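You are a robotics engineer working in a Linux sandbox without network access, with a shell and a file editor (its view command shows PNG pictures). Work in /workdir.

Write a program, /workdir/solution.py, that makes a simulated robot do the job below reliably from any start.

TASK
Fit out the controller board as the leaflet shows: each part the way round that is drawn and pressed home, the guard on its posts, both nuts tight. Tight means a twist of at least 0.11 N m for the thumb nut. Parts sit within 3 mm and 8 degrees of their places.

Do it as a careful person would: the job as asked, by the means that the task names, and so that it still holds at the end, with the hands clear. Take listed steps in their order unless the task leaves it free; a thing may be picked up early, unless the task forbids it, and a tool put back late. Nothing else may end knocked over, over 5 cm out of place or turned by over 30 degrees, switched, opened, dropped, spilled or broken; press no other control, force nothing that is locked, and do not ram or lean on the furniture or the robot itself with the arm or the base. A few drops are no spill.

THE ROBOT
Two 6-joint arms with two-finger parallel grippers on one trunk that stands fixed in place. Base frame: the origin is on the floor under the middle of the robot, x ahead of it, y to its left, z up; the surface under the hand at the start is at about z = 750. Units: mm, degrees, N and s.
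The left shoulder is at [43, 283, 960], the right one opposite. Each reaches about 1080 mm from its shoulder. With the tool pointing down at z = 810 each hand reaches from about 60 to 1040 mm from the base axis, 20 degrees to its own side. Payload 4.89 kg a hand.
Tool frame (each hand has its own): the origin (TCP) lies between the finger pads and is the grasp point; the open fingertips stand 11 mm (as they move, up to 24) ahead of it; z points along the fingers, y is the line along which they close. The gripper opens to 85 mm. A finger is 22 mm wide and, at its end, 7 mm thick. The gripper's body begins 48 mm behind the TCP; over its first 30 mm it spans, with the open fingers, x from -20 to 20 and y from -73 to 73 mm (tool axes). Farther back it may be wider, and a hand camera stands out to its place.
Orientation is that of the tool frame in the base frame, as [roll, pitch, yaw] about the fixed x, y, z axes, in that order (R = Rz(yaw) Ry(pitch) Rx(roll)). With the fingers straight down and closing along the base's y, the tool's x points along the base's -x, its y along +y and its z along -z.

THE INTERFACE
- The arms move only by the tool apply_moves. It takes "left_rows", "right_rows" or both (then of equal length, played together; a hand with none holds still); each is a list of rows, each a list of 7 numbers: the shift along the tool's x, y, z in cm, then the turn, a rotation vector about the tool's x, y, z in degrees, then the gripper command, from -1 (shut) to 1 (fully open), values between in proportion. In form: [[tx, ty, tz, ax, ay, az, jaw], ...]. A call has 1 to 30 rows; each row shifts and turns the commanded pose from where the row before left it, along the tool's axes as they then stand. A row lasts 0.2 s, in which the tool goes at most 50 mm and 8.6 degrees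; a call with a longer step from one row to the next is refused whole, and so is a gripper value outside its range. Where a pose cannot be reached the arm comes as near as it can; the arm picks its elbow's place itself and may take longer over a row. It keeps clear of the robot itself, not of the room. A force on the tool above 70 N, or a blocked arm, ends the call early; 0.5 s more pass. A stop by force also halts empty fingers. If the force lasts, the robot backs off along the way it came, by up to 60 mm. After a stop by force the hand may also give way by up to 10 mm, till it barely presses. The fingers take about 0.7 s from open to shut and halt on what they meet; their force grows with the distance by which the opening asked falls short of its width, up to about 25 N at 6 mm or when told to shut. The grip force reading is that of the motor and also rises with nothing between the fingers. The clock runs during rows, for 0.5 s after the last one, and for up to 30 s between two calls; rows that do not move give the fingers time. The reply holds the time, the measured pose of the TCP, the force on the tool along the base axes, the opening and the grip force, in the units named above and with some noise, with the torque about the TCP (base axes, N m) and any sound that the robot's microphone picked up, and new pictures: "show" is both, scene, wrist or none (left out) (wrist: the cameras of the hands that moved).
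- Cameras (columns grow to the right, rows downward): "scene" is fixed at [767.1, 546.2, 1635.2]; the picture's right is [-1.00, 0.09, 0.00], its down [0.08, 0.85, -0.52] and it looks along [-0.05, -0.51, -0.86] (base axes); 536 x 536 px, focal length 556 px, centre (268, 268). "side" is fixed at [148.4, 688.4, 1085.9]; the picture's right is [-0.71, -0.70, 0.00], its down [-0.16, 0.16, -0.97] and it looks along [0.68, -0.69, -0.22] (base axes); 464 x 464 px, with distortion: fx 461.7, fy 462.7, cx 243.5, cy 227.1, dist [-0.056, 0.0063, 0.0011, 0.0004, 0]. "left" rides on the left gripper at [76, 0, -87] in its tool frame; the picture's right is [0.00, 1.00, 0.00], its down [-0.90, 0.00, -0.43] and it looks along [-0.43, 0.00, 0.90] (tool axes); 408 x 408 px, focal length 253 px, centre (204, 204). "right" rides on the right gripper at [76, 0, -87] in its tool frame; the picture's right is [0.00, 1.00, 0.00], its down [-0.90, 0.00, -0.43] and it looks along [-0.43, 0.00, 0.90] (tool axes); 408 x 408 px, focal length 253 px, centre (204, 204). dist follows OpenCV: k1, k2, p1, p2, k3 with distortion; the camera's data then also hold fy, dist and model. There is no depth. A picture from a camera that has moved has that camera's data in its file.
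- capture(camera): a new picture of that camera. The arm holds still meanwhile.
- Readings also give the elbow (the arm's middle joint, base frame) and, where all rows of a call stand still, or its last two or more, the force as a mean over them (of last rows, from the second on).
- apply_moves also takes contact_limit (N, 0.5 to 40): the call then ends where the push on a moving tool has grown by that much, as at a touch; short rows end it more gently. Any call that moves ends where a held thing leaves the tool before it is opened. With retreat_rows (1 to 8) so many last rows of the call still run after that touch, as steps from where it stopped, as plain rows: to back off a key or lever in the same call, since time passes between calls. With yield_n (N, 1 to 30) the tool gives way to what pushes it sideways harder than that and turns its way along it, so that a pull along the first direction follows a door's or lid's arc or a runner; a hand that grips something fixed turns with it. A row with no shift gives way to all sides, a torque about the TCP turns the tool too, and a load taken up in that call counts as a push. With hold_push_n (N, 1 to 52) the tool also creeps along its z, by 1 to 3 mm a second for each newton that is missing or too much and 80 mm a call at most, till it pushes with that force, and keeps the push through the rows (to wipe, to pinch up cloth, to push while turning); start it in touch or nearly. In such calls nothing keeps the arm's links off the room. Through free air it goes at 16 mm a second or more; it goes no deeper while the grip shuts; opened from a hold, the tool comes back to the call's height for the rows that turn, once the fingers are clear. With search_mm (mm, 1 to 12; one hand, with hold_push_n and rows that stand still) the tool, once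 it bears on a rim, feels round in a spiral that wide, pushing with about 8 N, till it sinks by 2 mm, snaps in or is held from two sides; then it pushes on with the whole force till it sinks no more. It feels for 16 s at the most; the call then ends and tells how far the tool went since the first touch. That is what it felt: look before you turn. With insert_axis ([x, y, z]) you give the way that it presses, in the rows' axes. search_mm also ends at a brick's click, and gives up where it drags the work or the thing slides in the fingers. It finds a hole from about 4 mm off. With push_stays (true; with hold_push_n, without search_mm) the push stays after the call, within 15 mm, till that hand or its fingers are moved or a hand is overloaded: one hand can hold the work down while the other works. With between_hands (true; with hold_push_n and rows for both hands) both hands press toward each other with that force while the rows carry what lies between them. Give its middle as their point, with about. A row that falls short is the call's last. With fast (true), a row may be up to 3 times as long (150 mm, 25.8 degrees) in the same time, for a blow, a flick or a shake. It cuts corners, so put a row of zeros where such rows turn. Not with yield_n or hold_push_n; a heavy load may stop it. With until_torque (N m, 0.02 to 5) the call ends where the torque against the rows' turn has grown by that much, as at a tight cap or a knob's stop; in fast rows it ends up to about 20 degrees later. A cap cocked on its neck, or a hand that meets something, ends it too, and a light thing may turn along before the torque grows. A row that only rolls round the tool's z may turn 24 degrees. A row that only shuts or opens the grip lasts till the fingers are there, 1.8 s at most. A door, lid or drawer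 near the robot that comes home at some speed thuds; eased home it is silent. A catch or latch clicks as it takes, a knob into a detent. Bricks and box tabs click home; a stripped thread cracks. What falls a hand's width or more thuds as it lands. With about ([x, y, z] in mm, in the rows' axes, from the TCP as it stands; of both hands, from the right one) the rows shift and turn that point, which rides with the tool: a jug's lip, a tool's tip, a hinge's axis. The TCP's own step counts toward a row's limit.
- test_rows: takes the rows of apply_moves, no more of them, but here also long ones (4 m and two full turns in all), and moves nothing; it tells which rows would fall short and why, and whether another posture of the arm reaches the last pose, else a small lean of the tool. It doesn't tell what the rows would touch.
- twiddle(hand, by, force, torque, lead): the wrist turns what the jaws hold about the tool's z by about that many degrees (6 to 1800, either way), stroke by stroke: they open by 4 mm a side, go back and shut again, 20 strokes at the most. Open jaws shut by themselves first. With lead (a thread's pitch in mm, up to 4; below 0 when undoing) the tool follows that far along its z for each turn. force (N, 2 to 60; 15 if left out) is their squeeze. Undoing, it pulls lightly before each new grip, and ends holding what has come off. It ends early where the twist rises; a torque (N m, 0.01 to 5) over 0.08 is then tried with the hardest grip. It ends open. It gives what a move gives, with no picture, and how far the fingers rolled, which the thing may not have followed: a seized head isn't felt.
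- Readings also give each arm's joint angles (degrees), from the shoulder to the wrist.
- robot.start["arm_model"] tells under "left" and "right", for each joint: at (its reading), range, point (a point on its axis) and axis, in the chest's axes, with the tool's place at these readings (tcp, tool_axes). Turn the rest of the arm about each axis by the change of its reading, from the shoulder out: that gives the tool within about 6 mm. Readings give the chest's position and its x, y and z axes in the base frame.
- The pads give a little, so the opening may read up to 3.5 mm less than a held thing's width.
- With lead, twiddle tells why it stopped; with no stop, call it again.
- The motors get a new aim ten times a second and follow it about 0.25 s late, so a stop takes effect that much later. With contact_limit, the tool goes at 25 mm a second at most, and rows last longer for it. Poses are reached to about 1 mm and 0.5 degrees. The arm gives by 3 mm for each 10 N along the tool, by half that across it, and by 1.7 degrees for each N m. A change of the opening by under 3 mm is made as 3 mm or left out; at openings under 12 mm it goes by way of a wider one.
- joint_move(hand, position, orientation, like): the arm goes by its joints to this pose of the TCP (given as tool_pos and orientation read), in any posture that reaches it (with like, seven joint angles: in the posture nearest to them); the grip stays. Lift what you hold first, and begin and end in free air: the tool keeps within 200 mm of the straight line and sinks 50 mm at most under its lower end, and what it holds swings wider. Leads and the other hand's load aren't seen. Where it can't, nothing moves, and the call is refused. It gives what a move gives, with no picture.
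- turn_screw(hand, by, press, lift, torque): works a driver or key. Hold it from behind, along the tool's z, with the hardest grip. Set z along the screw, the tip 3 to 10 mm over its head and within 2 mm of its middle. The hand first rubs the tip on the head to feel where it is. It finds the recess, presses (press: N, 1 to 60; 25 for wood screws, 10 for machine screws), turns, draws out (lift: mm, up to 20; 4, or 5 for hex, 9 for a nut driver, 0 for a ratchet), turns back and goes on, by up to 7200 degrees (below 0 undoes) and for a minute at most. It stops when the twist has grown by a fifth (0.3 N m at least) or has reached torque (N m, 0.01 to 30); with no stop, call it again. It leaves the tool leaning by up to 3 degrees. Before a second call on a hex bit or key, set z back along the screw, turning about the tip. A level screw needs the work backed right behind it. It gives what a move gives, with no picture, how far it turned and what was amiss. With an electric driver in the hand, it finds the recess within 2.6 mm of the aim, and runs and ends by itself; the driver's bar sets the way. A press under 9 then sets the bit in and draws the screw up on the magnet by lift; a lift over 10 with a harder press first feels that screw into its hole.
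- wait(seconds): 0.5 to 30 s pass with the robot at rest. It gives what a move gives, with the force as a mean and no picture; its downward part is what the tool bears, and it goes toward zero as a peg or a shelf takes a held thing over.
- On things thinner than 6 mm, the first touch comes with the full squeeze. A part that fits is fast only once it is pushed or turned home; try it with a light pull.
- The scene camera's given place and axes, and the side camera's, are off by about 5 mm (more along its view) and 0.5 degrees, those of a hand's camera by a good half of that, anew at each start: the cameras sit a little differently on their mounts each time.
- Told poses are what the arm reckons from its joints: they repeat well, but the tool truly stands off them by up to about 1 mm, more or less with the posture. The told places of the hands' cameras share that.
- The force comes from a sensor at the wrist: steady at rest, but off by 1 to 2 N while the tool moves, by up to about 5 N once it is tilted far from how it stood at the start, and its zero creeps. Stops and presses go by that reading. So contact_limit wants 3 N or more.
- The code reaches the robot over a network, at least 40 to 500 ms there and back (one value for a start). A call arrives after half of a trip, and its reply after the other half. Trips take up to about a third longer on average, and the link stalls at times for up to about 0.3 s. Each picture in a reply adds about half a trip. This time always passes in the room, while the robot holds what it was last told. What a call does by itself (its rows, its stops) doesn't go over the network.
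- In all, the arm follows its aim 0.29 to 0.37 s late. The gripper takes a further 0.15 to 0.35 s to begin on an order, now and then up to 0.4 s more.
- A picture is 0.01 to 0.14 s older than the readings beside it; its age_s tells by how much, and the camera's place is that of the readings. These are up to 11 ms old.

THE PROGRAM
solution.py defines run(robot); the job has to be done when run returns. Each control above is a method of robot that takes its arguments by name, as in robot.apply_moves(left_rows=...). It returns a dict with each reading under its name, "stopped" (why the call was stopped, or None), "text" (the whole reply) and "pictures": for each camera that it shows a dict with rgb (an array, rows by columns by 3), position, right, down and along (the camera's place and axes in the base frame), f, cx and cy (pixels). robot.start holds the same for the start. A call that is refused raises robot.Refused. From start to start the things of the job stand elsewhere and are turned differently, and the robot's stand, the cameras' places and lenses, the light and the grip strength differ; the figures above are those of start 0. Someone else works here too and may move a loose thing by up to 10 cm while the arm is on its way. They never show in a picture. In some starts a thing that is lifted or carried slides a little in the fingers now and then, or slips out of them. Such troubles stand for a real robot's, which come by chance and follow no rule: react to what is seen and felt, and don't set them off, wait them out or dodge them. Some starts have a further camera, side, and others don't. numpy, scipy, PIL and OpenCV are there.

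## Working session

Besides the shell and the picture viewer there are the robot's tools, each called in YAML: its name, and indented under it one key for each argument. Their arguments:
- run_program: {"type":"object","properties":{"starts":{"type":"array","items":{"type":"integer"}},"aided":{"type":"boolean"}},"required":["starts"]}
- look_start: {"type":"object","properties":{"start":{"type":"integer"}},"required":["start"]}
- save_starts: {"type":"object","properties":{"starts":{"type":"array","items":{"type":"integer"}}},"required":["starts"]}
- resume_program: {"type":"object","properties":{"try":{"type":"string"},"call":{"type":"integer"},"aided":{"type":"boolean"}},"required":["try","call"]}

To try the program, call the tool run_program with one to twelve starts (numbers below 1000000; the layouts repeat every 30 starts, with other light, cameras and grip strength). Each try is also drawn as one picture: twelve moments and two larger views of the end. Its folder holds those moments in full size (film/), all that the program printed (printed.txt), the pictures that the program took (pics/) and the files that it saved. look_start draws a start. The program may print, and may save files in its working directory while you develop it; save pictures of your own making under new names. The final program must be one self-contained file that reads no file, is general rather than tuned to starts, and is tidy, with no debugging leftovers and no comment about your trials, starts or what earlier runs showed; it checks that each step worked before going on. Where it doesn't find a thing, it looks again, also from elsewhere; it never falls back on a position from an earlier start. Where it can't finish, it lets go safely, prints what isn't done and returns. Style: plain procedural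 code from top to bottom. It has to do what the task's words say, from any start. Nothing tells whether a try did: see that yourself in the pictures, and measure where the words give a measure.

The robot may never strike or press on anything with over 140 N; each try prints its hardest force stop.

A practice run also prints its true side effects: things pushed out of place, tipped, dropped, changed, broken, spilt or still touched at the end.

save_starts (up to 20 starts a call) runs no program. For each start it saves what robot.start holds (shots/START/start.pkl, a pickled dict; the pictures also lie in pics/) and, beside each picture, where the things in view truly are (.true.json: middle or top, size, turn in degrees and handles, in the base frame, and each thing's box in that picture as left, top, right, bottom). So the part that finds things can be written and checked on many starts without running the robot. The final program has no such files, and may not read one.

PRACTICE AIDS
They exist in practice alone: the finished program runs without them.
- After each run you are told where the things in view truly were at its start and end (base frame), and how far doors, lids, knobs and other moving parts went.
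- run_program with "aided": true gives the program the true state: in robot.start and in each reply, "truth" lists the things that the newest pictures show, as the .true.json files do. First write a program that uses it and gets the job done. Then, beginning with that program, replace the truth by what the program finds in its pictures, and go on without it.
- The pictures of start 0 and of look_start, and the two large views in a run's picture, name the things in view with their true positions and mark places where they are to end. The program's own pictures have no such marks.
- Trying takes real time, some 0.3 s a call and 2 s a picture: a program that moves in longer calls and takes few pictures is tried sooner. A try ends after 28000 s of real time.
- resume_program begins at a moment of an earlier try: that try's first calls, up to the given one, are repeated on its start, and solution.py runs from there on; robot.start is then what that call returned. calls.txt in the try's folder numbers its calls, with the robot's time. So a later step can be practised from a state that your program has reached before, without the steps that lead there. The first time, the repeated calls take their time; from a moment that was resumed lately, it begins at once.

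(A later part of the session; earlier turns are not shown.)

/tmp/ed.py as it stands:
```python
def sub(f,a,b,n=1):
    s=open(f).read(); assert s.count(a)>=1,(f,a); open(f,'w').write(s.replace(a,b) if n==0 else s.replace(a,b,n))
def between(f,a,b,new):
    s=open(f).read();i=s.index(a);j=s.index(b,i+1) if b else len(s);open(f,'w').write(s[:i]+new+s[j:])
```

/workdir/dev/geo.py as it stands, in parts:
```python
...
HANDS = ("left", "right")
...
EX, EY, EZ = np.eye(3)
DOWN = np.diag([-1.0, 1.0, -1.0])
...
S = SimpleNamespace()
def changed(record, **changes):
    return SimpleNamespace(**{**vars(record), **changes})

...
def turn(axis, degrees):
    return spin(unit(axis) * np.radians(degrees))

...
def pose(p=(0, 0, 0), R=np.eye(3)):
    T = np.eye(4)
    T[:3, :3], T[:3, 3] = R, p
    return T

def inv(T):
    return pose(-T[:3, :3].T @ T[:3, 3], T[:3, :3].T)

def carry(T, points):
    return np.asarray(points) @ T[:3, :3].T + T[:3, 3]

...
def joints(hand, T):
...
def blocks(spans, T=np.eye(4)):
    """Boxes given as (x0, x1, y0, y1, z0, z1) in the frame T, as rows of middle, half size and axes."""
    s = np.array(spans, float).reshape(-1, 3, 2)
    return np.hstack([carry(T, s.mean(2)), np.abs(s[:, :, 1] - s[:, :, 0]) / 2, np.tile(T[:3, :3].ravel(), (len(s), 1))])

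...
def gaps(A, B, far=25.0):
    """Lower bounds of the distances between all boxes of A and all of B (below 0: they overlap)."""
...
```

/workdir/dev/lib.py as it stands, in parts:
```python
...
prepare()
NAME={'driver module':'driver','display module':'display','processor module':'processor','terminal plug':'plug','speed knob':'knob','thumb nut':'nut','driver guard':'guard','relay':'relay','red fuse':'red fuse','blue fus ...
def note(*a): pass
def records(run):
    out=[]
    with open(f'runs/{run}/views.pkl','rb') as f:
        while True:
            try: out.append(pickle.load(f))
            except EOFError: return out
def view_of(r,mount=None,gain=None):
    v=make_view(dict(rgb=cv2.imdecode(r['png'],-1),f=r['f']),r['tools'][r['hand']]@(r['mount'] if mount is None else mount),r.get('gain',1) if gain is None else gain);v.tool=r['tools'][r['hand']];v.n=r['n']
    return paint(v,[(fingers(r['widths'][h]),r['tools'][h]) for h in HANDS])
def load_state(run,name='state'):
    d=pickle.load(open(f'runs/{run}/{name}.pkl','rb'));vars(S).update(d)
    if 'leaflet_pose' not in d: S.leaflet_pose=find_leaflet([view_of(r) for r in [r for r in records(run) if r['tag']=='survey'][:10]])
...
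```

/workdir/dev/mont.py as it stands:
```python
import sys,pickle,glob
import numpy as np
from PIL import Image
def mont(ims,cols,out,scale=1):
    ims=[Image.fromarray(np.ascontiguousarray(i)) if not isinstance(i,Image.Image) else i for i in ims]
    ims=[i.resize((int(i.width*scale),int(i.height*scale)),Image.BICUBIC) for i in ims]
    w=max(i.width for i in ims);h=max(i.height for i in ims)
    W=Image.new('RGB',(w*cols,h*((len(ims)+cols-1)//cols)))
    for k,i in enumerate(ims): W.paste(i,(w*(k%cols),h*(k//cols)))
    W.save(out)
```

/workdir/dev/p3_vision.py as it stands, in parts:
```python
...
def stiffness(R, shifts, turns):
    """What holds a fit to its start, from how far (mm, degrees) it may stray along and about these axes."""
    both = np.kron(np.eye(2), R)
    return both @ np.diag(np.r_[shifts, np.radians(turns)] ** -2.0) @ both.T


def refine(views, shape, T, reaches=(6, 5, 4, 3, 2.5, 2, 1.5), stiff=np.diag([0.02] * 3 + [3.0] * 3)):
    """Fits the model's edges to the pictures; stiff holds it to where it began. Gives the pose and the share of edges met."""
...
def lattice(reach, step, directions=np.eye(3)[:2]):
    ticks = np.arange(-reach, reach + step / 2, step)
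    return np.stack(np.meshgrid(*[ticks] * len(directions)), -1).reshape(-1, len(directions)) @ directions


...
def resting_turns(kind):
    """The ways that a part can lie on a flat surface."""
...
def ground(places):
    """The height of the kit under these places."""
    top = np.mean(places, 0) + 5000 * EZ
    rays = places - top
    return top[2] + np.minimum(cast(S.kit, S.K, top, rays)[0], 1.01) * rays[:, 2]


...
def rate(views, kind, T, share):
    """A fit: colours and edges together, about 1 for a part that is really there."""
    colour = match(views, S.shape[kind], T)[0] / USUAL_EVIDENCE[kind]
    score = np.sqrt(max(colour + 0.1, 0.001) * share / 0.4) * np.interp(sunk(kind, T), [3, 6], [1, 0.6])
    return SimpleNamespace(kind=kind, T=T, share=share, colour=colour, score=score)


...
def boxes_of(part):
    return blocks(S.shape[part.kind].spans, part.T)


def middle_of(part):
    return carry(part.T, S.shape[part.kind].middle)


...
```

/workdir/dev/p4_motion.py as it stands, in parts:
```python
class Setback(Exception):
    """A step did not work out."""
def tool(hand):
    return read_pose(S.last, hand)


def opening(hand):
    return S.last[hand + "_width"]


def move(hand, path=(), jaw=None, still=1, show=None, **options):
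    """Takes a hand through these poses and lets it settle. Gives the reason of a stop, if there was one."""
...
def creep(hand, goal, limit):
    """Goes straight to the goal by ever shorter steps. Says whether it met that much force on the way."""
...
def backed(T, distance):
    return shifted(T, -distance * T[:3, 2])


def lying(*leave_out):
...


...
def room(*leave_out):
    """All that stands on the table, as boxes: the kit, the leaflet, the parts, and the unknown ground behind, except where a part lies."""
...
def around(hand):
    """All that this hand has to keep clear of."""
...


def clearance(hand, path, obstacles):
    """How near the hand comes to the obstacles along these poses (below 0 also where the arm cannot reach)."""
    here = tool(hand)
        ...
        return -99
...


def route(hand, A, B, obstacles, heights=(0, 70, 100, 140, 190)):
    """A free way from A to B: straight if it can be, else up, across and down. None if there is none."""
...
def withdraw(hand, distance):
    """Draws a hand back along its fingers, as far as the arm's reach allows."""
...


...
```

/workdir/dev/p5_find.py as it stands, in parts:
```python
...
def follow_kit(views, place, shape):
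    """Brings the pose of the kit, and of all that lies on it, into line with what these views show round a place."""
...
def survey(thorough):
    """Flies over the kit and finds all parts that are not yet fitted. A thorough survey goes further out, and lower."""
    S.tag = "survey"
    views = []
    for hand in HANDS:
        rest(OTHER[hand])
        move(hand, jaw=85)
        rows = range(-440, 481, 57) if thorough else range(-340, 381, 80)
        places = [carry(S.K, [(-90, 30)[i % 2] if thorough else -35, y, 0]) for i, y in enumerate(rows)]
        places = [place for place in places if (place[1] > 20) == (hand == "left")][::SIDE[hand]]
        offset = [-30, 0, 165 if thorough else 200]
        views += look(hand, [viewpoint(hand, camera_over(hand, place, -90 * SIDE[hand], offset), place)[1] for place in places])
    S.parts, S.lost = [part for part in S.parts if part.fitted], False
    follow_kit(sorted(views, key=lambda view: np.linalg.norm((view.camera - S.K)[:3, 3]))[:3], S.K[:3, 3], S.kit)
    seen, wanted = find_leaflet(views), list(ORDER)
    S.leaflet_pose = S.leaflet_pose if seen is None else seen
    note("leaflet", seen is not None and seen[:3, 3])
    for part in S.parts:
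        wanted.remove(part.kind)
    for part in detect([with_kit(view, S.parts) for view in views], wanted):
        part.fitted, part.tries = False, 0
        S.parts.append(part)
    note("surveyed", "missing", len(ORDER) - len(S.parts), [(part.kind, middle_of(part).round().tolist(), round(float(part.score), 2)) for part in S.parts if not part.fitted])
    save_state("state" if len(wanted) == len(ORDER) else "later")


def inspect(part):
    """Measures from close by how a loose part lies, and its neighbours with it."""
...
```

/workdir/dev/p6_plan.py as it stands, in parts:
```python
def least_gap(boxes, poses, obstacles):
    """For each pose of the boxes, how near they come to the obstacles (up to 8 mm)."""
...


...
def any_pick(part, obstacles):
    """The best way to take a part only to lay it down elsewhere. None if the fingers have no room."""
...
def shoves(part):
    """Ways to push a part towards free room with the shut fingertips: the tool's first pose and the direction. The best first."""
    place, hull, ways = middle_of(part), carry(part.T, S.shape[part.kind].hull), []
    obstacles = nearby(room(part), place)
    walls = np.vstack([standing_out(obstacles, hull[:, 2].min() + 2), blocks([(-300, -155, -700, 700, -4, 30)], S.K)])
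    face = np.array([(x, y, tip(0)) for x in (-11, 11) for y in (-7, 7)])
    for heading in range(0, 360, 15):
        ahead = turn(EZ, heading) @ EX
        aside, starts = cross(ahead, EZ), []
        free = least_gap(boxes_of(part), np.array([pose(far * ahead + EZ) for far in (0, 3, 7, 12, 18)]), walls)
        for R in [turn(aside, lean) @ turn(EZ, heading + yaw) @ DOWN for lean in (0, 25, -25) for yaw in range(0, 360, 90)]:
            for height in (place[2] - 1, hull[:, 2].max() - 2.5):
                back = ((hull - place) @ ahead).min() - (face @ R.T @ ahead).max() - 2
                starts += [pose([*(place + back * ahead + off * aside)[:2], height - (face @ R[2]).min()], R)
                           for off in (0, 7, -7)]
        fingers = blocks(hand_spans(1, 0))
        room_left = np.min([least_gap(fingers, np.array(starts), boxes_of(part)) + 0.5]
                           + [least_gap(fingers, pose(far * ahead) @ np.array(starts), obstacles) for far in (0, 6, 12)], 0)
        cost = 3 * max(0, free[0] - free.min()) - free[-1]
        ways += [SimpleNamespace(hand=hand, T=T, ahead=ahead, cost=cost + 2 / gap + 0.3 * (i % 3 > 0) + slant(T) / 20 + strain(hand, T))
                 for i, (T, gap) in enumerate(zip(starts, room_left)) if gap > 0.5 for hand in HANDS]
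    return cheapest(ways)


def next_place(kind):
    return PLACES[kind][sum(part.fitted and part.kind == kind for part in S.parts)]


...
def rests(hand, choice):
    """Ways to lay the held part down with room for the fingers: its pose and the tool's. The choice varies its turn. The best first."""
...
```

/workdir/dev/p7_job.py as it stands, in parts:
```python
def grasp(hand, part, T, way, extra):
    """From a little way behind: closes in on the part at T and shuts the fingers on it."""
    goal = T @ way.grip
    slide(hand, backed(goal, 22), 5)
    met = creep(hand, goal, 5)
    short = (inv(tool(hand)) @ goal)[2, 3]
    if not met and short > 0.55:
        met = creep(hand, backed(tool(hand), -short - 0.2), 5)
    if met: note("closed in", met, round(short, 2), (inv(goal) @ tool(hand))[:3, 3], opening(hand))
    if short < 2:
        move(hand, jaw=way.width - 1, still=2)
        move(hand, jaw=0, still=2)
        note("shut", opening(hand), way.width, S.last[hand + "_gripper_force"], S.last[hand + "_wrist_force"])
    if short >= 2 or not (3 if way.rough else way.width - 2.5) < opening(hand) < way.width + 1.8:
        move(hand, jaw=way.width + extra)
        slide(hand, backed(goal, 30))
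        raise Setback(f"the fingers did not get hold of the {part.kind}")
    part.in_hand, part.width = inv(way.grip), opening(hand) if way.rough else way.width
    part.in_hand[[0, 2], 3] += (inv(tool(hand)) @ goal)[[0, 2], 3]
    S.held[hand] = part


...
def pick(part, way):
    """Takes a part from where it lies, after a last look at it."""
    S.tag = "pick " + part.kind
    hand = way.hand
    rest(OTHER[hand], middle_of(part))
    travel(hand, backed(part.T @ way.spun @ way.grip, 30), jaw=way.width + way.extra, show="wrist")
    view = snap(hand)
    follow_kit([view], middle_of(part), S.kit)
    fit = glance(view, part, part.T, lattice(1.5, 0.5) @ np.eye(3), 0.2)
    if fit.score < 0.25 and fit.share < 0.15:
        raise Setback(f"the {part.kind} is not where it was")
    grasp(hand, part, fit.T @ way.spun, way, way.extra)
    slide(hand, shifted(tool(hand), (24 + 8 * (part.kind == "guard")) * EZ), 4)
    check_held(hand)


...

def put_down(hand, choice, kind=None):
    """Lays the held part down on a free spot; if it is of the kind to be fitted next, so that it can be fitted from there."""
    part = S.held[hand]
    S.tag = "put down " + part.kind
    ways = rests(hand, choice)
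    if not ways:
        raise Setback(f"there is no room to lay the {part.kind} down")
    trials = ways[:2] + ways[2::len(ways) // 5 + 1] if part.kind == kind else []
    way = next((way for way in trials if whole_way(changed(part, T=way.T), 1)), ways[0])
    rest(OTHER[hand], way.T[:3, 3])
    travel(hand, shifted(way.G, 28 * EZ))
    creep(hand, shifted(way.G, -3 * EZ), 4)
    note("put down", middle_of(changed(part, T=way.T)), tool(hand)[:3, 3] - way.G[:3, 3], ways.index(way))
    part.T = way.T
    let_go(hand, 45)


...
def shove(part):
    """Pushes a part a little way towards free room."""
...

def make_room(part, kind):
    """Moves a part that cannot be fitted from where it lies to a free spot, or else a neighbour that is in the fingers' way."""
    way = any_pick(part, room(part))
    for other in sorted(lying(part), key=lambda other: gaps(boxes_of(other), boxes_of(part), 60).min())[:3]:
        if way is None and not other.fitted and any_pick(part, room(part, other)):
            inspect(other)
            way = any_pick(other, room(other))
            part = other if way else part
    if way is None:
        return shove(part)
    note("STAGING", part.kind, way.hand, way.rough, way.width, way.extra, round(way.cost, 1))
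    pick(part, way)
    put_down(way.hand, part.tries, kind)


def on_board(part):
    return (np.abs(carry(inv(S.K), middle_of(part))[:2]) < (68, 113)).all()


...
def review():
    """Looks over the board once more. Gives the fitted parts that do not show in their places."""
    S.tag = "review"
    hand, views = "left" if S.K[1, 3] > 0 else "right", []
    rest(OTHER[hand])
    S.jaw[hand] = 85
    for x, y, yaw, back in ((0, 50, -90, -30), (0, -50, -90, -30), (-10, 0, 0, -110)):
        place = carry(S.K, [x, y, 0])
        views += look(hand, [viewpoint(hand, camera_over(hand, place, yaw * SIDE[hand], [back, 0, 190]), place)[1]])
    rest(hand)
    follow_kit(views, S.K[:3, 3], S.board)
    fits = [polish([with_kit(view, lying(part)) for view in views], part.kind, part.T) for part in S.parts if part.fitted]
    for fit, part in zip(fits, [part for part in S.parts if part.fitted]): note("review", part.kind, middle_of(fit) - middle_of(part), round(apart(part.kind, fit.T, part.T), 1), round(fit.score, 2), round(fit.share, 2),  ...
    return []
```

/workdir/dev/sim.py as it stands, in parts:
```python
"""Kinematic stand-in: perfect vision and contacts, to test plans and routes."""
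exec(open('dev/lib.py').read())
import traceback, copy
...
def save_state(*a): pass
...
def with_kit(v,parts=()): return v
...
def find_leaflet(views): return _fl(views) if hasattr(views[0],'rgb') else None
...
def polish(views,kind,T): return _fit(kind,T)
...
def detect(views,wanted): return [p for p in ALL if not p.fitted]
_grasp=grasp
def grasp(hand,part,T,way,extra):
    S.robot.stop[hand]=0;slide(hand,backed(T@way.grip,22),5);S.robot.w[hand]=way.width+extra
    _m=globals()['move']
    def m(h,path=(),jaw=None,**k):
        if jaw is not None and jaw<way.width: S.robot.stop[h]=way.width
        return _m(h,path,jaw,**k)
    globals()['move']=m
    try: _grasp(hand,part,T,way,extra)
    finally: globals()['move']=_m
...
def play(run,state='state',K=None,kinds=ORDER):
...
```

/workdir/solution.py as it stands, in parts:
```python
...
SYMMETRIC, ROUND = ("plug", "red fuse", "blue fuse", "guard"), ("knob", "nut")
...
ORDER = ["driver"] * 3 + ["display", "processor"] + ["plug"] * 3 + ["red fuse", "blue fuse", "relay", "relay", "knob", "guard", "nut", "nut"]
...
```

View /workdir/pics/a.png

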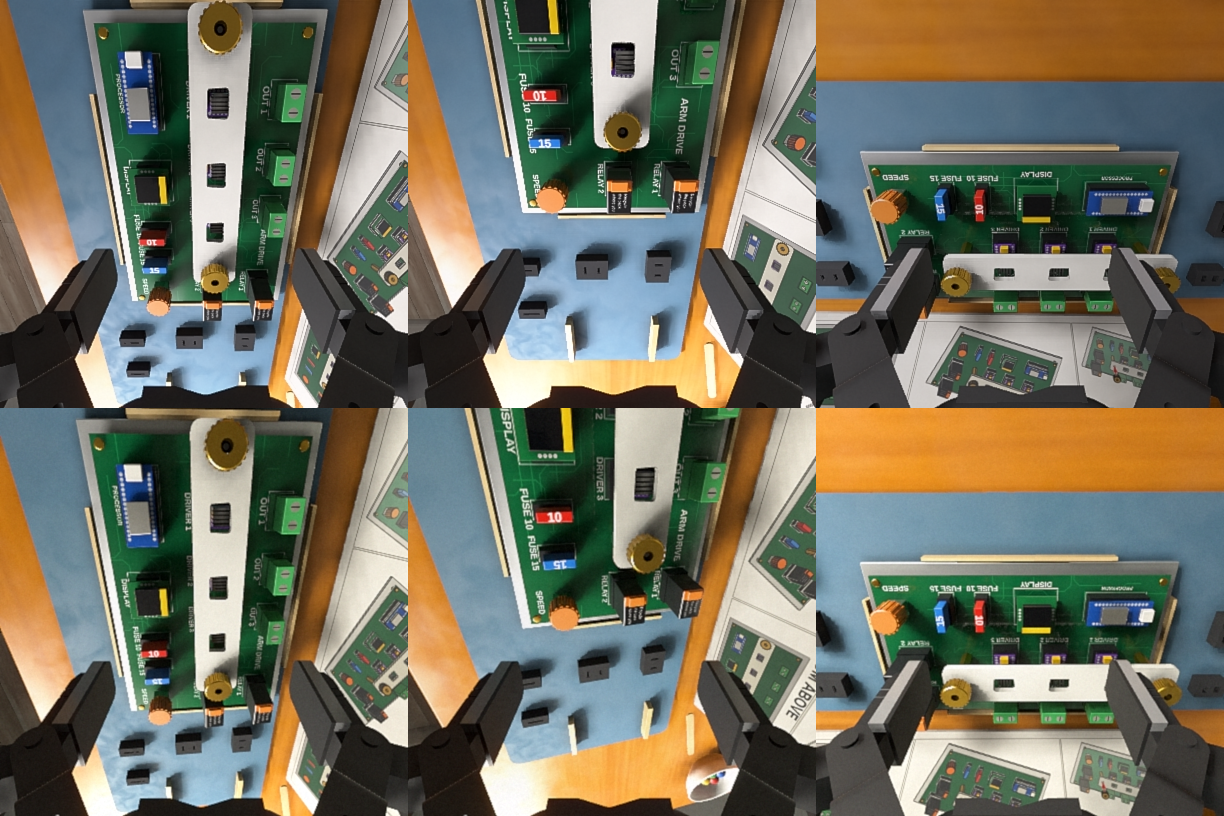

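```bash
cd /workdir/dev; export OMP_NUM_THREADS=1; cat > /tmp/e4.py <<'EOF'
exec(open('/tmp/ed.py').read())
between('p7_job.py','    fits = [polish([with_kit(view, lying(part))',None,'''    return [part.kind for part in S.parts if part.fitted and part.kind != "driver" and not shows_in_place(views, part)]
''')
sub('p7_job.py','Gives the fitted parts that do not show in their places.','Gives the fitted parts, outside the guard, that do not show in their places.')
open('p5_find.py','a').write('''

def shows_in_place(views, part):
    views = [with_kit(view, lying(part)) for view in views]
    fit = rate(views, part.kind, *refine(views, S.shape[part.kind], part.T, (2.5, 2, 1.5), stiffness(np.eye(3), (1, 1, 0.3), (0.3, 0.3, 1))))
    note("review", part.kind, round(fit.score, 2))
    return fit.score > 0.15
''')
sub('p7_job.py','def grasp(hand, part, T, way, extra):','def grasp(hand, part, T, way, extra, deeper=0):')
sub('p7_job.py','''From a little way behind: closes in on the part at T and shuts the fingers on it."""''','''From a little way behind: closes in on the part at T, or so much deeper if nothing is in the way, and shuts the fingers on it."""''')
sub('p7_job.py','met = creep(hand, goal, 5)','met = creep(hand, backed(goal, -deeper), 5)')
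sub('p7_job.py','''    grasp(hand, part, fit.T @ way.spun, way, way.extra)
''','''    by_blades = "fuse" in part.kind and abs(way.grip[2, 1]) > 0.3
    grasp(hand, part, fit.T @ way.spun, way, way.extra, 1.3 * by_blades)
''')
sub('sim.py','def grasp(hand,part,T,way,extra):','def grasp(hand,part,T,way,extra,deeper=0):')
EOF
python /tmp/e4.py; cd ..; cat > /tmp/v5.py <<'EOF'
exec(open('dev/lib.py').read())
def note(*a):
    if a[0]=='review': print(a[1],a[2],end='; ')
for run in sys.argv[1:]:
    run=run.replace('runs/','');load_state(run,'end');S.held=dict.fromkeys(HANDS)
    R=[r for r in records(run) if r['tag']=='review'];V=[view_of(r) for r in R]
    S.parts=[p for p in S.parts if p.fitted]
    if len(S.parts)<16:
        k='red fuse' if '62' in run else 'plug';S.parts.append(SimpleNamespace(kind=k,T=S.K@pose(next_place(k)),fitted=True))
    follow_kit(V,S.K[:3,3],S.board);print('\n',run,end=' ')
    [shows_in_place(V,p) for p in S.parts if p.kind!='driver']
EOF
python /tmp/v5.py runs/017_start6[0-9] runs/017_start7[0-4] > /tmp/o5.txt &
cat > /tmp/v6.py <<'EOF'
exec(open('dev/lib.py').read())
load_state('017_start62','at482');S.held=dict.fromkeys(HANDS)
R=records('017_start62')
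for t0,t1 in ((1154,1187),(1187,1246)):
    V=[view_of(r) for r in R if r['tag']=='survey' and t0<r['time']<t1]
    fitted=[p for p in S.parts if p.fitted];wanted=list(ORDER)
    for p in fitted: wanted.remove(p.kind)
    print(find_leaflet(V)[:3,3],S.leaflet_pose[:3,3])
    found=detect([with_kit(v,fitted) for v in V],wanted)
    print([(p.kind,middle_of(p).round().tolist(),round(float(p.score),2)) for p in found])
for p in found: p.fitted=False;p.tries=0
S.parts=fitted+found
pickle.dump({k:getattr(S,k) for k in ('K','mount','told_mount','parts','held','jaw','gain','leaflet_pose')},open('runs/017_start62/fix.pkl','wb'))
EOF
python /tmp/v6.py; wait; cat /tmp/o5.txt; V=1 KINDS="red fuse" python dev/sim.py 017_start62:fix 017_start62:at377; V=1 KINDS=plug python dev/sim.py 017_start67:at324
```

```text
[114. -46.   0.] [112.5 -47.5   0. ]
[('guard', [783.0, -125.0, 767.0], 0.87), ('knob', [673.0, -35.0, 762.0], 1.12), ('nut', [706.0, 204.0, 760.0], 1.03), ('relay', [838.0, -265.0, 761.0], 1.03), ('blue fuse', [772.0, -183.0, 757.0], 1.01), ('red fuse', [867.0, -161.0, 753.0], 0.96), ('relay', [656.0, -257.0, 761.0], 0.89), ('nut', [644.0, 118.0, 756.0], 0.8)]
[112.5 -47.5   0. ] [112.5 -47.5   0. ]
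[('guard', [783.0, -125.0, 767.0], 0.84), ('knob', [673.0, -35.0, 762.0], 1.12), ('nut', [706.0, 203.0, 760.0], 1.04), ('relay', [656.0, -257.0, 761.0], 0.98), ('blue fuse', [771.0, -183.0, 756.0], 0.97), ('nut', [644.0, 118.0, 756.0], 0.9), ('relay', [838.0, -265.0, 762.0], 0.87), ('red fuse', [866.0, -161.0, 753.0], 0.78)]

 017_start60 guard 0.84; nut 0.59; knob 0.86; plug 0.52; plug 0.53; plug 0.56; processor 1.04; blue fuse 0.91; nut 1.04; relay 0.35; red fuse 0.68; relay 0.46; display 0.53; 
 017_start62 processor 1.07; plug 0.5; plug 0.56; display 0.52; plug 0.6; guard 0.79; knob 0.77; nut 0.71; relay 0.36; relay 0.32; blue fuse 1.01; nut 1.02; red fuse 0.01; 
 017_start63 guard 0.77; knob 0.63; processor 1.17; blue fuse 0.7; red fuse 0.64; relay 0.36; nut 0.87; plug 0.63; plug 0.58; relay 0.33; plug 0.6; nut 0.87; display 0.51; 
 017_start65 guard 0.76; processor 0.99; plug 0.54; plug 0.53; blue fuse 0.89; red fuse 0.71; display 0.49; knob 0.87; plug 0.55; relay 0.28; relay 0.39; nut 0.7; nut 0.96; 
 017_start67 processor 1.25; plug 0.65; display 0.55; guard 0.69; blue fuse 0.76; relay 0.25; nut 0.95; knob 0.38; nut 0.83; red fuse 0.63; plug 0.63; relay 0.24; plug 0.01; 
 017_start68 guard 0.69; blue fuse 0.86; processor 0.91; nut 0.69; relay 0.38; red fuse 0.66; relay 0.34; plug 0.48; display 0.46; plug 0.51; plug 0.54; nut 0.94; knob 0.85; 
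 017_start69 guard 0.63; knob 0.8; blue fuse 0.71; plug 0.51; plug 0.52; processor 0.89; plug 0.55; nut 0.66; relay 0.19; red fuse 0.53; relay 0.38; nut 0.89; display 0.4; 
 017_start70 guard 0.68; knob 0.61; relay 0.28; plug 0.54; nut 0.83; relay 0.28; red fuse 0.48; display 0.38; plug 0.51; processor 1.19; plug 0.55; blue fuse 0.55; nut 0.72; 
 017_start71 guard 0.84; processor 1.09; nut 0.69; blue fuse 0.68; knob 0.65; plug 0.55; plug 0.58; nut 1.06; plug 0.62; relay 0.45; relay 0.45; display 0.53; red fuse 0.52; 
 017_start72 guard 0.66; knob 0.63; blue fuse 0.62; nut 0.62; plug 0.49; relay 0.37; relay 0.33; display 0.35; red fuse 0.48; plug 0.45; plug 0.47; processor 0.9; nut 0.85; 
 017_start73 guard 0.74; processor 0.95; plug 0.52; nut 0.57; red fuse 0.57; knob 0.85; relay 0.22; display 0.44; plug 0.49; plug 0.51; relay 0.41; nut 0.92; blue fuse 0.78; 
 017_start74 guard 0.72; knob 0.7; plug 0.62; blue fuse 0.69; processor 1.13; nut 0.91; relay 0.26; plug 0.58; red fuse 0.52; plug 0.56; relay 0.21; display 0.48; nut 0.81;      0 ===== red fuse
    14 STAGING guard right False 30.0 10 4.8
    36 put down [ 784.21 -123.95  766.75] [-0.  0. -3.] 0
    56 STAGING guard right False 30.0 10 4.7
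    78 put down [ 784.21 -123.95  766.75] [ 0.  0. -3.] 0
    98 STAGING guard right False 30.0 10 4.7
   120 put down [ 784.21 -123.95  766.75] [ 0.  0. -3.] 0
   134 SETBACK red fuse there is no room for the fingers at the red fuse
   154 STAGING guard right False 30.0 10 4.7
   175 put down [ 784.21 -123.95  766.75] [ 0.  0. -3.] 0
   196 STAGING guard right False 30.0 10 4.7
   217 put down [ 784.21 -123.95  766.75] [ 0.  0. -3.] 0
   238 STAGING guard right False 30.0 10 4.7
   259 put down [ 784.21 -123.95  766.75] [ 0.  0. -3.] 0
   274 SETBACK red fuse there is no room for the fingers at the red fuse
   293 STAGING guard right False 30.0 10 4.7
   314 put down [ 784.21 -123.95  766.75] [ 0.  0. -3.] 0
   335 STAGING guard right False 30.0 10 4.7
   356 put down [ 784.21 -123.95  766.75] [ 0.  0. -3.] 0
   377 STAGING guard right False 30.0 10 4.7
   398 put down [ 784.21 -123.95  766.75] [ 0.  0. -3.] 0
   413 SETBACK red fuse there is no room for the fingers at the red fuse
017_start62 [772.  51.] parts 16 t 418 cpu 63 FAILED ['red fuse'] {'STAGING guard right': 9, 'red fuse there is no room for the fingers at the red fuse': 3}
     0 ===== red fuse
     9 STAGING red fuse right True 20.0 6.5 20.1
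    32 put down [672.05 -79.47 756.98] [ 0.  0. -3.] 0
    48 plan red fuse left 19.0 10 [ 0. -1.  0.] [ 0.   -1.74 -5.95] 12.6
    76 take 5.5 [ 0.  0. -1.] [-0.    0.    6.98] 6.5
017_start62 [772.  51.] parts 16 t 112 cpu 20 ok  {'STAGING red fuse': 1}
     0 ===== plug
     9 plan plug left 23.0 6.5 [-0.71  0.71  0.  ] [4.18 4.31 4.5 ] 19.0
    37 take 20.0 [ 0.26  0.   -0.97] [-6.98  0.    2.99] 12.2
017_start67 [871. -51.] parts 16 t 74 cpu 8 ok  
```

```bash
cd /workdir/dev; export OMP_NUM_THREADS=1; cat > /tmp/e5.py <<'EOF'
exec(open('/tmp/ed.py').read())
sub('p5_find.py','fit.score > 0.15\n','fit.score > 0.1\n')
between('p7_job.py','def put_down','    way = next((way','''def put_down(hand, choice, wanted=None):
    """Lays the held part down on a free spot: well away from the wanted part, or, if it is that part, so that it can be fitted from there."""
    part = S.held[hand]
    S.tag = "put down " + part.kind
    ways = rests(hand, choice)
    if not ways:
        raise Setback(f"there is no room to lay the {part.kind} down")
    if wanted and wanted is not part:
        ways = [way for way in ways if gaps(boxes_of(changed(part, T=way.T)), boxes_of(wanted), 40).min() > 32] or ways
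    trials = ways[:2] + ways[2::len(ways) // 5 + 1] if wanted is part and part.kind == next_kind() else []
''')
between('p7_job.py','def make_room','def on_board','''def make_room(wanted):
    """Moves a part that cannot be fitted from where it lies to a free spot, or else a neighbour that is in the fingers' way."""
    part, way = wanted, any_pick(wanted, room(wanted))
    for other in sorted(lying(wanted), key=lambda other: gaps(boxes_of(other), boxes_of(wanted), 60).min())[:3]:
        if way is None and not other.fitted and any_pick(wanted, room(wanted, other)):
            inspect(other)
            part, way = other, any_pick(other, room(other))
    if way is None:
        return shove(wanted)
    note("STAGING", part.kind, way.hand, way.rough, way.width, way.extra, round(way.cost, 1))
    pick(part, way)
    put_down(way.hand, wanted.tries, wanted)


''')
sub('p7_job.py','make_room(part, kind)','make_room(part)')
sub('p6_plan.py','def next_place(kind):','''def unfitted():
    """The kinds of the parts that are still to be fitted, in the leaflet's order."""
    kinds = list(ORDER)
    for part in S.parts:
        if part.fitted:
            kinds.remove(part.kind)
    return kinds


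def next_place(kind):''')
sub('p7_job.py','part.kind == next_kind()','part.kind == unfitted()[0]')
between('p5_find.py','    seen, wanted = find_leaflet','        part.fitted, part.tries = False','''    seen = find_leaflet(views)
    S.leaflet_pose = S.leaflet_pose if seen is None else seen
    note("leaflet", seen is not None and seen[:3, 3])
    for part in detect([with_kit(view, S.parts) for view in views], unfitted()):
''')
sub('p5_find.py','save_state("state" if len(wanted) == len(ORDER) else "later")','save_state("state" if len(unfitted()) == len(ORDER) else "later")')
sub('p6_plan.py','''[turn(aside, lean) @ turn(EZ, heading + yaw) @ DOWN for lean in (0, 25, -25) for yaw in range(0, 360, 90)]''','''[lean @ turn(EZ, heading + yaw) @ DOWN for lean in leans for yaw in range(0, 360, 90)]''')
sub('p6_plan.py','''        free = least_gap(boxes_of(part), np.array([pose(far''','''        leans = [np.eye(3), turn(aside, 25), turn(aside, -25), turn(ahead, 16), turn(ahead, -16)]
        free = least_gap(boxes_of(part), np.array([pose(far''')
EOF
python /tmp/e5.py; cd ..; cat > dev/drop.py <<'EOF'
"""Planner on parts dropped at random."""
_argv=__import__('sys').argv;__import__('sys').argv=_argv[:1]
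exec(open('dev/sim.py').read())
runs=sorted(glob.glob('runs/01[67]_*'))
def dropped(seed):
    rng=np.random.default_rng(seed);run=runs[rng.integers(len(runs))][5:]
    ats=sorted(glob.glob(f'runs/{run}/at*.pkl'),key=lambda f:int(f.split('at')[-1][:-4]))
    i=rng.integers(1,16);load_state(run,os.path.basename(ats[i])[:-4]);S.held=dict.fromkeys(HANDS)
    kind=unfitted()[0];c=[p for p in S.parts if p.kind==kind and not p.fitted]
    if not c or kind=='guard' or kind!=ORDER[i]: return None
    part=c[0];shape=S.shape[kind]
    for p in c[1:]: p.tries=50
    obst=np.vstack([blocks(S.kit.spans,S.K),blocks(S.leaflet.spans,S.K@S.leaflet_pose)]+[boxes_of(p) for p in lying(part)])
    for _ in range(5000):
        T=resting_turns(kind);R=turn(EZ,rng.uniform(0,360))@T[rng.integers(len(T) if kind not in ROUND else 2)]
        if kind in ROUND and rng.random()<.3: R=turn(EZ,rng.uniform(0,360))@turn(EY,90)
        xy=rng.normal([-10,0],[65,170]) 
        if xy[0]<-150 or xy[0]>150: continue
        for z in (-4,0,12.6):
            part.T=pose(carry(S.K,[*xy,0])-R@shape.middle,R);part.T[2,3]=S.K[2,3]+z+.05-(shape.hull@R[2]).min()
            if gaps(boxes_of(part),obst).min()>-.2 and abs(ground(middle_of(part)[None]+lattice(2,2)).max()-S.K[2,3]-z)<.5:
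                part.tries=0
                pickle.dump({k:getattr(S,k) for k in ('K','mount','told_mount','parts','held','jaw','gain','leaflet_pose')},open(f'runs/{run}/drop{seed}.pkl','wb'))
                return run,kind,xy.round(),z,R[2].round(1)
for seed in eval(_argv[1]):
    d=dropped(seed)
    if d:
        print(seed,*d[1:],end=' ');todo=ORDER
        _fn=fit_next;cnt=[0]
        def fit_next(kind):
            cnt[0]+=1
            if cnt[0]>1: return True
            keep=[p for p in S.parts if p.tries==50]
            for p in keep: p.kind0=p.kind
            r=_fn(kind);return r and not any(p.fitted for p in keep)
        play(d[0],f'drop{seed}',None,[d[1]]);fit_next=_fn
        os.remove(f'runs/{d[0]}/drop{seed}.pkl')
EOF
V=1 KINDS="red fuse" python dev/sim.py 017_start62:fix; (timeout 520 python dev/drop.py "range(0,200,2)" > /tmp/d0.txt 2>&1 & timeout 520 python dev/drop.py "range(1,200,2)" > /tmp/d1.txt 2>&1; wait); cat /tmp/d0.txt /tmp/d1.txt | wc -l; cat /tmp/d0.txt /tmp/d1.txt | grep -v "ok  $" | cut -c1-260
```

```text
     0 ===== red fuse
    14 STAGING guard right False 30.0 10 4.8
    36 put down [ 767.46 -224.    768.05] [-0.  0. -3.] 0
    50 STAGING red fuse right True 19.0 10 20.0
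    77 put down [672.1  -79.23 756.68] [-0.  0. -3.] 0
    93 plan red fuse right 19.0 10 [ 0. -1.  0.] [ 0.   -1.74 -5.95] 12.7
   122 take 5.5 [ 0.  0. -1.] [-0.    0.    6.98] 6.5
017_start62 [772.  51.] parts 16 t 158 cpu 28 ok  {'STAGING guard right': 1, 'STAGING red fuse': 1}
70
4 nut [ -10. -106.] 12.6 [-1.  0.  0.] 017_start68 [871.   1.] parts 16 t 269 cpu 143 FAILED ['nut'] {'NUDGE nut right': 9, 'NUDGE nut left': 1, 'nut there is no room for the fingers at the nut': 2}
10 nut [ -2. 143.] 0 [-1.  0.  0.] 017_start69 [773.  51.] parts 16 t 247 cpu 11 ok  {'STAGING nut left': 1}
16 blue fuse [ 57. 309.] 0 [0. 1. 0.] 017_start60 [821. 101.] parts 16 t 109 cpu 18 ok  {'STAGING blue fuse': 1}
38 red fuse [-1. 46.] 12.6 [ 0.  0. -1.] 016_start79 [721. 101.] parts 16 t 119 cpu 24 ok  {'STAGING red fuse': 1}
46 nut [-21. 135.] 0 [ 0.  0. -1.] 017_start60 [821. 101.] parts 16 t 325 cpu 45 ok  {'STAGING nut left': 1, 'NUDGE nut right': 1}
50 knob [ -10. -459.] -4 [ 0.  0. -1.] 017_start69 [773.  51.] parts 16 t 117 cpu 63 ok  {'STAGING knob right': 1}
52 relay [-116.  226.] 0 [ 0. -1.  0.] 017_start74 [772.   0.] parts 16 t 143 cpu 41 FAILED ['relay'] {'relay the left hand finds no free way': 11, 'NUDGE relay left': 2, 'NUDGE relay right': 1}
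54 processor [ 144. -431.] -4 [ 0. -1.  0.] 016_start81 [771. -50.] parts 16 t 115 cpu 6 ok  {'processor the right hand finds no free way': 2}
9 nut [ -36. -147.] 0 [ 0.  0. -1.] 016_start84 [722. 101.] parts 16 t 290 cpu 40 ok  {'STAGING nut right': 1, 'STAGING nut left': 1, 'nut the left hand finds no free way': 2}
37 relay [  -9. -228.] 0 [0. 0. 1.] 016_start77 [822. 100.] parts 16 t 125 cpu 13 FAILED ['relay'] {'relay the right hand finds no free way': 12, 'NUDGE relay right': 3}
39 red fuse [ -67. -199.] 0 [0. 1. 0.] 017_start74 [771.   0.] parts 16 t 109 cpu 19 ok  {'STAGING red fuse': 1}
41 nut [-62. -25.] 12.6 [ 0.  0. -1.] 017_start65 [670.  50.] parts 16 t 289 cpu 44 ok  {'STAGING nut left': 1, 'STAGING nut right': 1}
51 nut [ -82. -136.] 0 [-1.  0.  0.] 016_start83 [771.   0.] parts 16 t 246 cpu 9 ok  {'STAGING nut right': 1}
69 blue fuse [ -75. -271.] 0 [0. 1. 0.] 016_start64 [821.  -0.] parts 16 t 110 cpu 14 ok  {'STAGING guard right': 1}
77 knob [ 33. -24.] 12.6 [ 0.  0. -1.] 016_start64 [821.   0.] parts 16 t 134 cpu 78 ok  {'NUDGE knob right': 2}
79 nut [ -10. -309.] 0 [-1.  0.  0.] 016_start66 [722. 151.] parts 16 t 312 cpu 12 ok  {'NUDGE nut left': 1, 'NUDGE nut right': 1}
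87 blue fuse [  91. -114.] -4 [1. 0. 0.] 017_start63 [671. -50.] parts 16 t 119 cpu 26 ok  {'STAGING blue fuse': 1}
```

```bash
cd /workdir; export OMP_NUM_THREADS=1; cat > /tmp/dbg.py <<'EOF'
src=open('dev/drop.py').read()
src=src.replace("runs=sorted(","""_tr=travel
def travel(hand,goal,jaw=None,show=None):
    try: return _tr(hand,goal,jaw,show)
    except Setback:
        ob=around(hand)
        print('  no way',S.tag,hand,'from',carry(inv(S.K),tool(hand)[:3,3]),joints(hand,tool(hand)),'to',carry(inv(S.K),goal[:3,3]),goal[:3,2],joints(hand,goal),'clear',clearance(hand,[tool(hand)],ob),clearance(hand,[goal],ob),[f.name for f in traceback.extract_stack()[-4:-1]]);raise
runs=sorted(""")
exec(src)
EOF
V=1 python /tmp/dbg.py "[37]" | head -12 | cut -c1-330; V=1 python /tmp/dbg.py "[52]" | head -12| cut -c1-330;  V=1 python /tmp/dbg.py "[9]" | head -12| cut -c1-330
```

```text
37 relay [  -9. -228.] 0 [0. 0. 1.]      0 ===== relay
     7 plan relay right 15.5 10 [ 0. -0. -1.] [ 0.   -0.    5.71] 8.9
  no way pick relay right from [  -3.98 -232.64   49.69] [ 11.24  54.11  60.58 114.69  90.   -79.07] to [  -8.87 -227.65   67.76] [-0.  0. -1.] [ 11.66  52.57  60.7  113.27  90.    22.97] clear -4.642249385737795 9.117421093497132 ['fit_next', 'fit_next', 'pick']
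     7 SETBACK relay the right hand finds no free way
    17 plan relay right 15.5 10 [ 0. -0. -1.] [ 0.   -0.    5.71] 8.9
  no way pick relay right from [  -3.98 -232.64   49.69] [ 11.24  54.11  60.58 114.69  90.   -79.07] to [  -8.87 -227.65   67.76] [-0.  0. -1.] [ 11.66  52.57  60.7  113.27  90.    22.97] clear -4.64224938573793 9.117421093497132 ['fit_next', 'fit_next', 'pick']
    17 SETBACK relay the right hand finds no free way
    28 plan relay right 15.5 10 [ 0. -0. -1.] [ 0.   -0.    5.71] 8.9
  no way pick relay right from [  -3.98 -232.64   49.69] [ 11.24  54.11  60.58 114.69  90.   -79.07] to [  -8.87 -227.65   67.76] [-0.  0. -1.] [ 11.66  52.57  60.7  113.27  90.    22.97] clear -4.642249385737816 9.117421093497132 ['fit_next', 'fit_next', 'pick']
    28 SETBACK relay the right hand finds no free way
    38 NUDGE relay right [0.71 0.71 0.  ] 0.0 -7.0
  no way inspect relay right from [  -3.98 -232.64   49.69] [ 11.24  54.11  60.58 114.69  90.   -79.07] to [ -22.1  -250.59   86.33] [ 0.  0. -1.] [ 10.19  48.58  65.37 113.95  90.   -34.81] clear -6.946797034472887 27.500000000000046 ['fit_next', 'fit_next', 'shove']
52 relay [-116.  226.] 0 [ 0. -1.  0.]      0 ===== relay
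     7 plan relay left 15.5 10 [ 0.  1. -0.] [0.   0.59 0.3 ] 6.2
  no way pick relay left from [-117.68  233.54   40.44] [  4.93  33.17 102.15 135.32  90.   -85.17] to [-124.24  230.29   64.66] [-0.  0. -1.] [  5.29  30.32 102.35 132.67  90.   -22.34] clear -5.5573468136426705 18.51742109349712 ['fit_next', 'fit_next', 'pick']
     7 SETBACK relay the left hand finds no free way
    17 plan relay left 15.5 10 [ 0.  1. -0.] [0.   0.59 0.3 ] 6.2
  no way pick relay left from [-117.68  233.54   40.44] [  4.93  33.17 102.15 135.32  90.   -85.17] to [-124.24  230.29   64.66] [-0.  0. -1.] [  5.29  30.32 102.35 132.67  90.   -22.34] clear -5.557346813642646 18.51742109349712 ['fit_next', 'fit_next', 'pick']
    17 SETBACK relay the left hand finds no free way
    28 plan relay left 15.5 10 [ 0.  1. -0.] [0.   0.59 0.3 ] 6.2
  no way pick relay left from [-117.68  233.54   40.44] [  4.93  33.17 102.15 135.32  90.   -85.17] to [-124.24  230.29   64.66] [-0.  0. -1.] [  5.29  30.32 102.35 132.67  90.   -22.34] clear -5.5573468136426705 18.51742109349712 ['fit_next', 'fit_next', 'pick']
    28 SETBACK relay the left hand finds no free way
    38 NUDGE relay left [1. 0. 0.] 0.0 -7.3
  no way inspect relay left from [-117.68  233.54   40.44] [  4.93  33.17 102.15 135.32  90.   -85.17] to [-146.02  226.01   73.83] [ 0.  0. -1.] [  5.91  27.43 105.47 132.9   90.     5.91] clear -5.893139275839346 27.500000000000068 ['fit_next', 'fit_next', 'shove']
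9 nut [ -36. -147.] 0 [ 0.  0. -1.]      0 ===== nut
     7 STAGING nut right False 19.4 10 12.9
    32 put down [ 622.64 -169.41  763.8 ] [ 0. -0. -3.] 0
    47 STAGING nut left False 19.4 10 9.9
  no way put down nut left from [-106.4  -258.91   50.4 ] [ 30.31  50.01  95.46 186.46  69.54 -21.91] to [-108.46 -284.64   46.8 ] [ 0.35  0.61 -0.71] [ 49.38  70.79  33.39  85.77 131.82 -63.47] clear 14.957140374237975 -11.014102706445911 ['fit_next', 'make_room', 'put_down']
    66 SETBACK nut the left hand finds no free way
  no way put down nut left from [-106.4  -258.91   50.4 ] [ 30.31  50.01  95.46 186.46  69.54 -21.91] to [-108.46 -284.64   46.8 ] [ 0.35  0.61 -0.71] [ 49.38  70.79  33.39  85.77 131.82 -63.47] clear 14.957140374237975 -11.014102706445911 ['fit_next', 'recover', 'put_down']
    66 SETBACK nut the left hand finds no free way
    75 put down [ 622.64 -169.41  760.31] [ 0. -0. -3.] 0
    89 plan nut left 19.4 10 [ 0.  0. -1.] [0.  0.  3.3] 12.4
   290 ===== nut
016_start84 [722. 101.] parts 16 t 290 cpu 39 ok  {'STAGING nut right': 1, 'STAGING nut left': 1, 'nut the left hand finds no free way': 2}Traceback (most recent call last):
  File "<string>", line 76, in play
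  File "<string>", line 41, in fit_next
  File "dev/p7_job.py", line 413, in fit_next
    note("plan", kind, way.hand, way.width, way.extra, way.grip[:3, 2], carry(way.grip, 24 * EZ), round(way.cost, 1))
    ~~~~^^^^^^^^^^^^^^^^^^^^^^^^^^^^^^^^^^^^^^^^^^^^^^^^^^^^^^^^^^^^^^^^^^^^^^^^^^^^^^^^^^^^^^^^^^^^^^^^^^^^^^^^^^^^^
  File "<string>", line 8, in note
BrokenPipeError: [Errno 32] Broken pipe
Traceback (most recent call last):
  File "/tmp/dbg.py", line 9, in <module>
    exec(src)
    ~~~~^^^^^
  File "<string>", line 42, in <module>
  File "<string>", line 84, in play
BrokenPipeError: [Errno 32] Broken pipe
Exception ignored on flushing sys.stdout:
BrokenPipeError: [Errno 32] Broken pipe
Traceback (most recent call last):
  File "<string>", line 76, in play
  File "<string>", line 41, in fit_next
  File "dev/p7_job.py", line 413, in fit_next
    note("plan", kind, way.hand, way.width, way.extra, way.grip[:3, 2], carry(way.grip, 24 * EZ), round(way.cost, 1))
    ~~~~^^^^^^^^^^^^^^^^^^^^^^^^^^^^^^^^^^^^^^^^^^^^^^^^^^^^^^^^^^^^^^^^^^^^^^^^^^^^^^^^^^^^^^^^^^^^^^^^^^^^^^^^^^^^^
  File "<string>", line 8, in note
BrokenPipeError: [Errno 32] Broken pipe
Traceback (most recent call last):
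  File "/tmp/dbg.py", line 9, in <module>
    exec(src)
    ~~~~^^^^^
  File "<string>", line 42, in <module>
  File "<string>", line 74, in play
  File "<string>", line 8, in note
BrokenPipeError: [Errno 32] Broken pipe
Exception ignored on flushing sys.stdout:
BrokenPipeError: [Errno 32] Broken pipe
```

```bash
cd /workdir/dev; export OMP_NUM_THREADS=1; cat > /tmp/e6.py <<'EOF'
exec(open('/tmp/ed.py').read())
between('p4_motion.py','def travel','    path = route(hand, tool(hand), goal','''def travel(hand, goal, jaw=None, show=None):
    """Brings a hand to the goal through free air. Its fingers go to the new opening where they have room for that."""
    jaw = S.jaw[hand] = S.jaw[hand] if jaw is None else jaw
    obstacles = around(hand)
    if abs(opening(hand) - jaw) > 5 and not S.held[hand]:
        if clearance(hand, [tool(hand)], obstacles) < 3:
            S.jaw[hand] = opening(hand)
            withdraw(hand, 25)
            S.jaw[hand] = jaw
        if opening(hand) > jaw and clearance(hand, [goal], obstacles) < 7:
            move(hand, still=2)
''')
EOF
python /tmp/e6.py; cd ..; (timeout 560 python dev/drop.py "[52]+list(range(100,400,2))" > /tmp/d0.txt 2>&1 & timeout 560 python dev/drop.py "[37]+list(range(101,400,2))" > /tmp/d1.txt 2>&1; wait); cat /tmp/d0.txt /tmp/d1.txt | wc -l; cat /tmp/d0.txt /tmp/d1.txt | grep -E "FAILED|way|no room|cannot|^37|^52" | cut -c1-260
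```

```text
103
52 relay [-116.  226.] 0 [ 0. -1.  0.] 017_start74 [772.   0.] parts 16 t 72 cpu 8 ok  
176 nut [ -48. -461.] -4 [ 0.  0. -1.] 016_start79 [721. 101.] parts 16 t 290 cpu 29 ok  {'STAGING nut right': 1, 'STAGING nut left': 1, 'nut the left hand finds no free way': 2}
208 nut [ 76. 224.] 0 [-1.  0.  0.] 017_start72 [722. 152.] parts 16 t 249 cpu 9 ok  {'STAGING nut left': 1, 'nut the left hand finds no free way': 2}
37 relay [  -9. -228.] 0 [0. 0. 1.] 016_start77 [822. 100.] parts 16 t 42 cpu 2 ok  
133 nut [91. -3.] -4 [-1.  0.  0.] 017_start60 [820. 101.] parts 16 t 267 cpu 102 FAILED ['nut'] {'NUDGE nut left': 7, 'nut there is no room for the fingers at the nut': 5}
```

```bash
cd /workdir; export OMP_NUM_THREADS=1; (V=1 python /tmp/dbg.py "[208]" 2>&1 | cut -c1-330 & V=1 python /tmp/dbg.py "[176]" 2>&1| cut -c1-330; wait); grep -B3 -A3 "no free way" runs/017_start65/log.txt | cut -c1-200; grep -n "rest(" dev/p*.py | cut -c1-120
```

```text
208 nut [ 76. 224.] 0 [-1.  0.  0.]      0 ===== nut
     8 STAGING nut left False 19.4 10 14.9
  no way put down nut left from [ 76.27 235.42  54.35] [-20.93  49.38  75.36 104.68  48.83  60.97] to [-110.4  -288.01   45.04] [ 0.35  0.61 -0.71] [ 47.31  63.33  49.49  95.89 132.34 114.32] clear 8.504586761900072 -12.23723351034208 ['fit_next', 'make_room', 'put_down']
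    26 SETBACK nut the left hand finds no free way
  no way put down nut left from [ 76.27 235.42  54.35] [-20.93  49.38  75.36 104.68  48.83  60.97] to [-110.4  -288.01   45.04] [ 0.35  0.61 -0.71] [ 47.31  63.33  49.49  95.89 132.34 114.32] clear 8.504586761900072 -12.23723351034208 ['fit_next', 'recover', 'put_down']
    26 SETBACK nut the left hand finds no free way
    38 put down [ 623.59 -119.07  759.48] [ 0. -0. -3.] 0
    54 plan nut right 19.4 10 [ 0. -0. -1.] [ 0.  -0.   3.3] 12.3
017_start72 [722. 152.] parts 16 t 249 cpu 14 ok  {'STAGING nut left': 1, 'nut the left hand finds no free way': 2}
176 nut [ -48. -461.] -4 [ 0.  0. -1.]      0 ===== nut
     7 STAGING nut right False 19.4 10 12.7
    32 put down [ 622.17 -169.38  763.48] [ 0.  0. -3.] 0
    47 STAGING nut left False 19.4 10 9.9
  no way put down nut left from [-106.4  -258.91   50.38] [ 30.36  50.02  95.53 186.6   69.65 -21.77] to [-108.46 -284.64   46.8 ] [ 0.35  0.61 -0.71] [ 49.39  70.83  33.33  85.63 131.78 -63.3 ] clear 14.934039318883057 -10.948090683099437 ['fit_next', 'make_room', 'put_down']
    66 SETBACK nut the left hand finds no free way
  no way put down nut left from [-106.4  -258.91   50.38] [ 30.36  50.02  95.53 186.6   69.65 -21.77] to [-108.46 -284.64   46.8 ] [ 0.35  0.61 -0.71] [ 49.39  70.83  33.33  85.63 131.78 -63.3 ] clear 14.934039318883057 -10.948090683099437 ['fit_next', 'recover', 'put_down']
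    66 SETBACK nut the left hand finds no free way
    74 put down [ 622.17 -169.38  760.01] [ 0.  0. -3.] 0
    89 plan nut left 19.4 10 [ 0. -0. -1.] [ 0.  -0.   3.3] 12.4
   290 ===== nut
016_start79 [721. 101.] parts 16 t 290 cpu 53 ok  {'STAGING nut right': 1, 'STAGING nut left': 1, 'nut the left hand finds no free way': 2}
  496.9 ===== plug call 196
  503.2 inspect plug left [641.01 306.43 760.14] moved [-0.14 -0.33  0.09] 0.4 tilt 90.0 score 0.94 0.31 ('terminal plug', [642.0, 306.0, 760.0], -68.0, 90)
  503.2 plan plug right 23.0 6.5 [-0.71  0.71  0.  ] [3.47 7.85 4.5 ] 17.8
  515.7 SETBACK plug the right hand finds no free way
  521.9 inspect plug left [683.16 258.95 759.88] moved [ 0.13 -0.18 -0.06] 1.7 tilt 90.0 score 1.21 0.51 ('terminal plug', [684.0, 259.0, 760.0], 96.0, 90)
  521.9 plan plug right 20.0 10 [-0.87  0.    0.5 ] [2.68 0.   6.3 ] 8.6
  536.9 glance plug [ 0.2  -0.03  0.1 ] 0.0 score 0.95 0.39
dev/p4_motion.py:154:def rest(hand, work=(0, 0, 0)):
dev/p5_find.py:28:    rest(OTHER[hand])
dev/p5_find.py:84:        rest(OTHER[hand])
dev/p5_find.py:108:    rest(OTHER[hand], place)
dev/p7_job.py:33:    rest(OTHER[hand], middle_of(part))
dev/p7_job.py:59:    rest(other)
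dev/p7_job.py:108:                rest(OTHER[hand])
dev/p7_job.py:136:    rest(giver)
dev/p7_job.py:167:    rest(OTHER[hand])
dev/p7_job.py:285:    rest(OTHER[way.hand])
dev/p7_job.py:312:    rest(OTHER[hand], way.T[:3, 3])
dev/p7_job.py:353:        rest(hand)
dev/p7_job.py:363:    rest(OTHER[way.hand], middle_of(part))
dev/p7_job.py:428:    rest(OTHER[hand])
dev/p7_job.py:433:    rest(hand)
```

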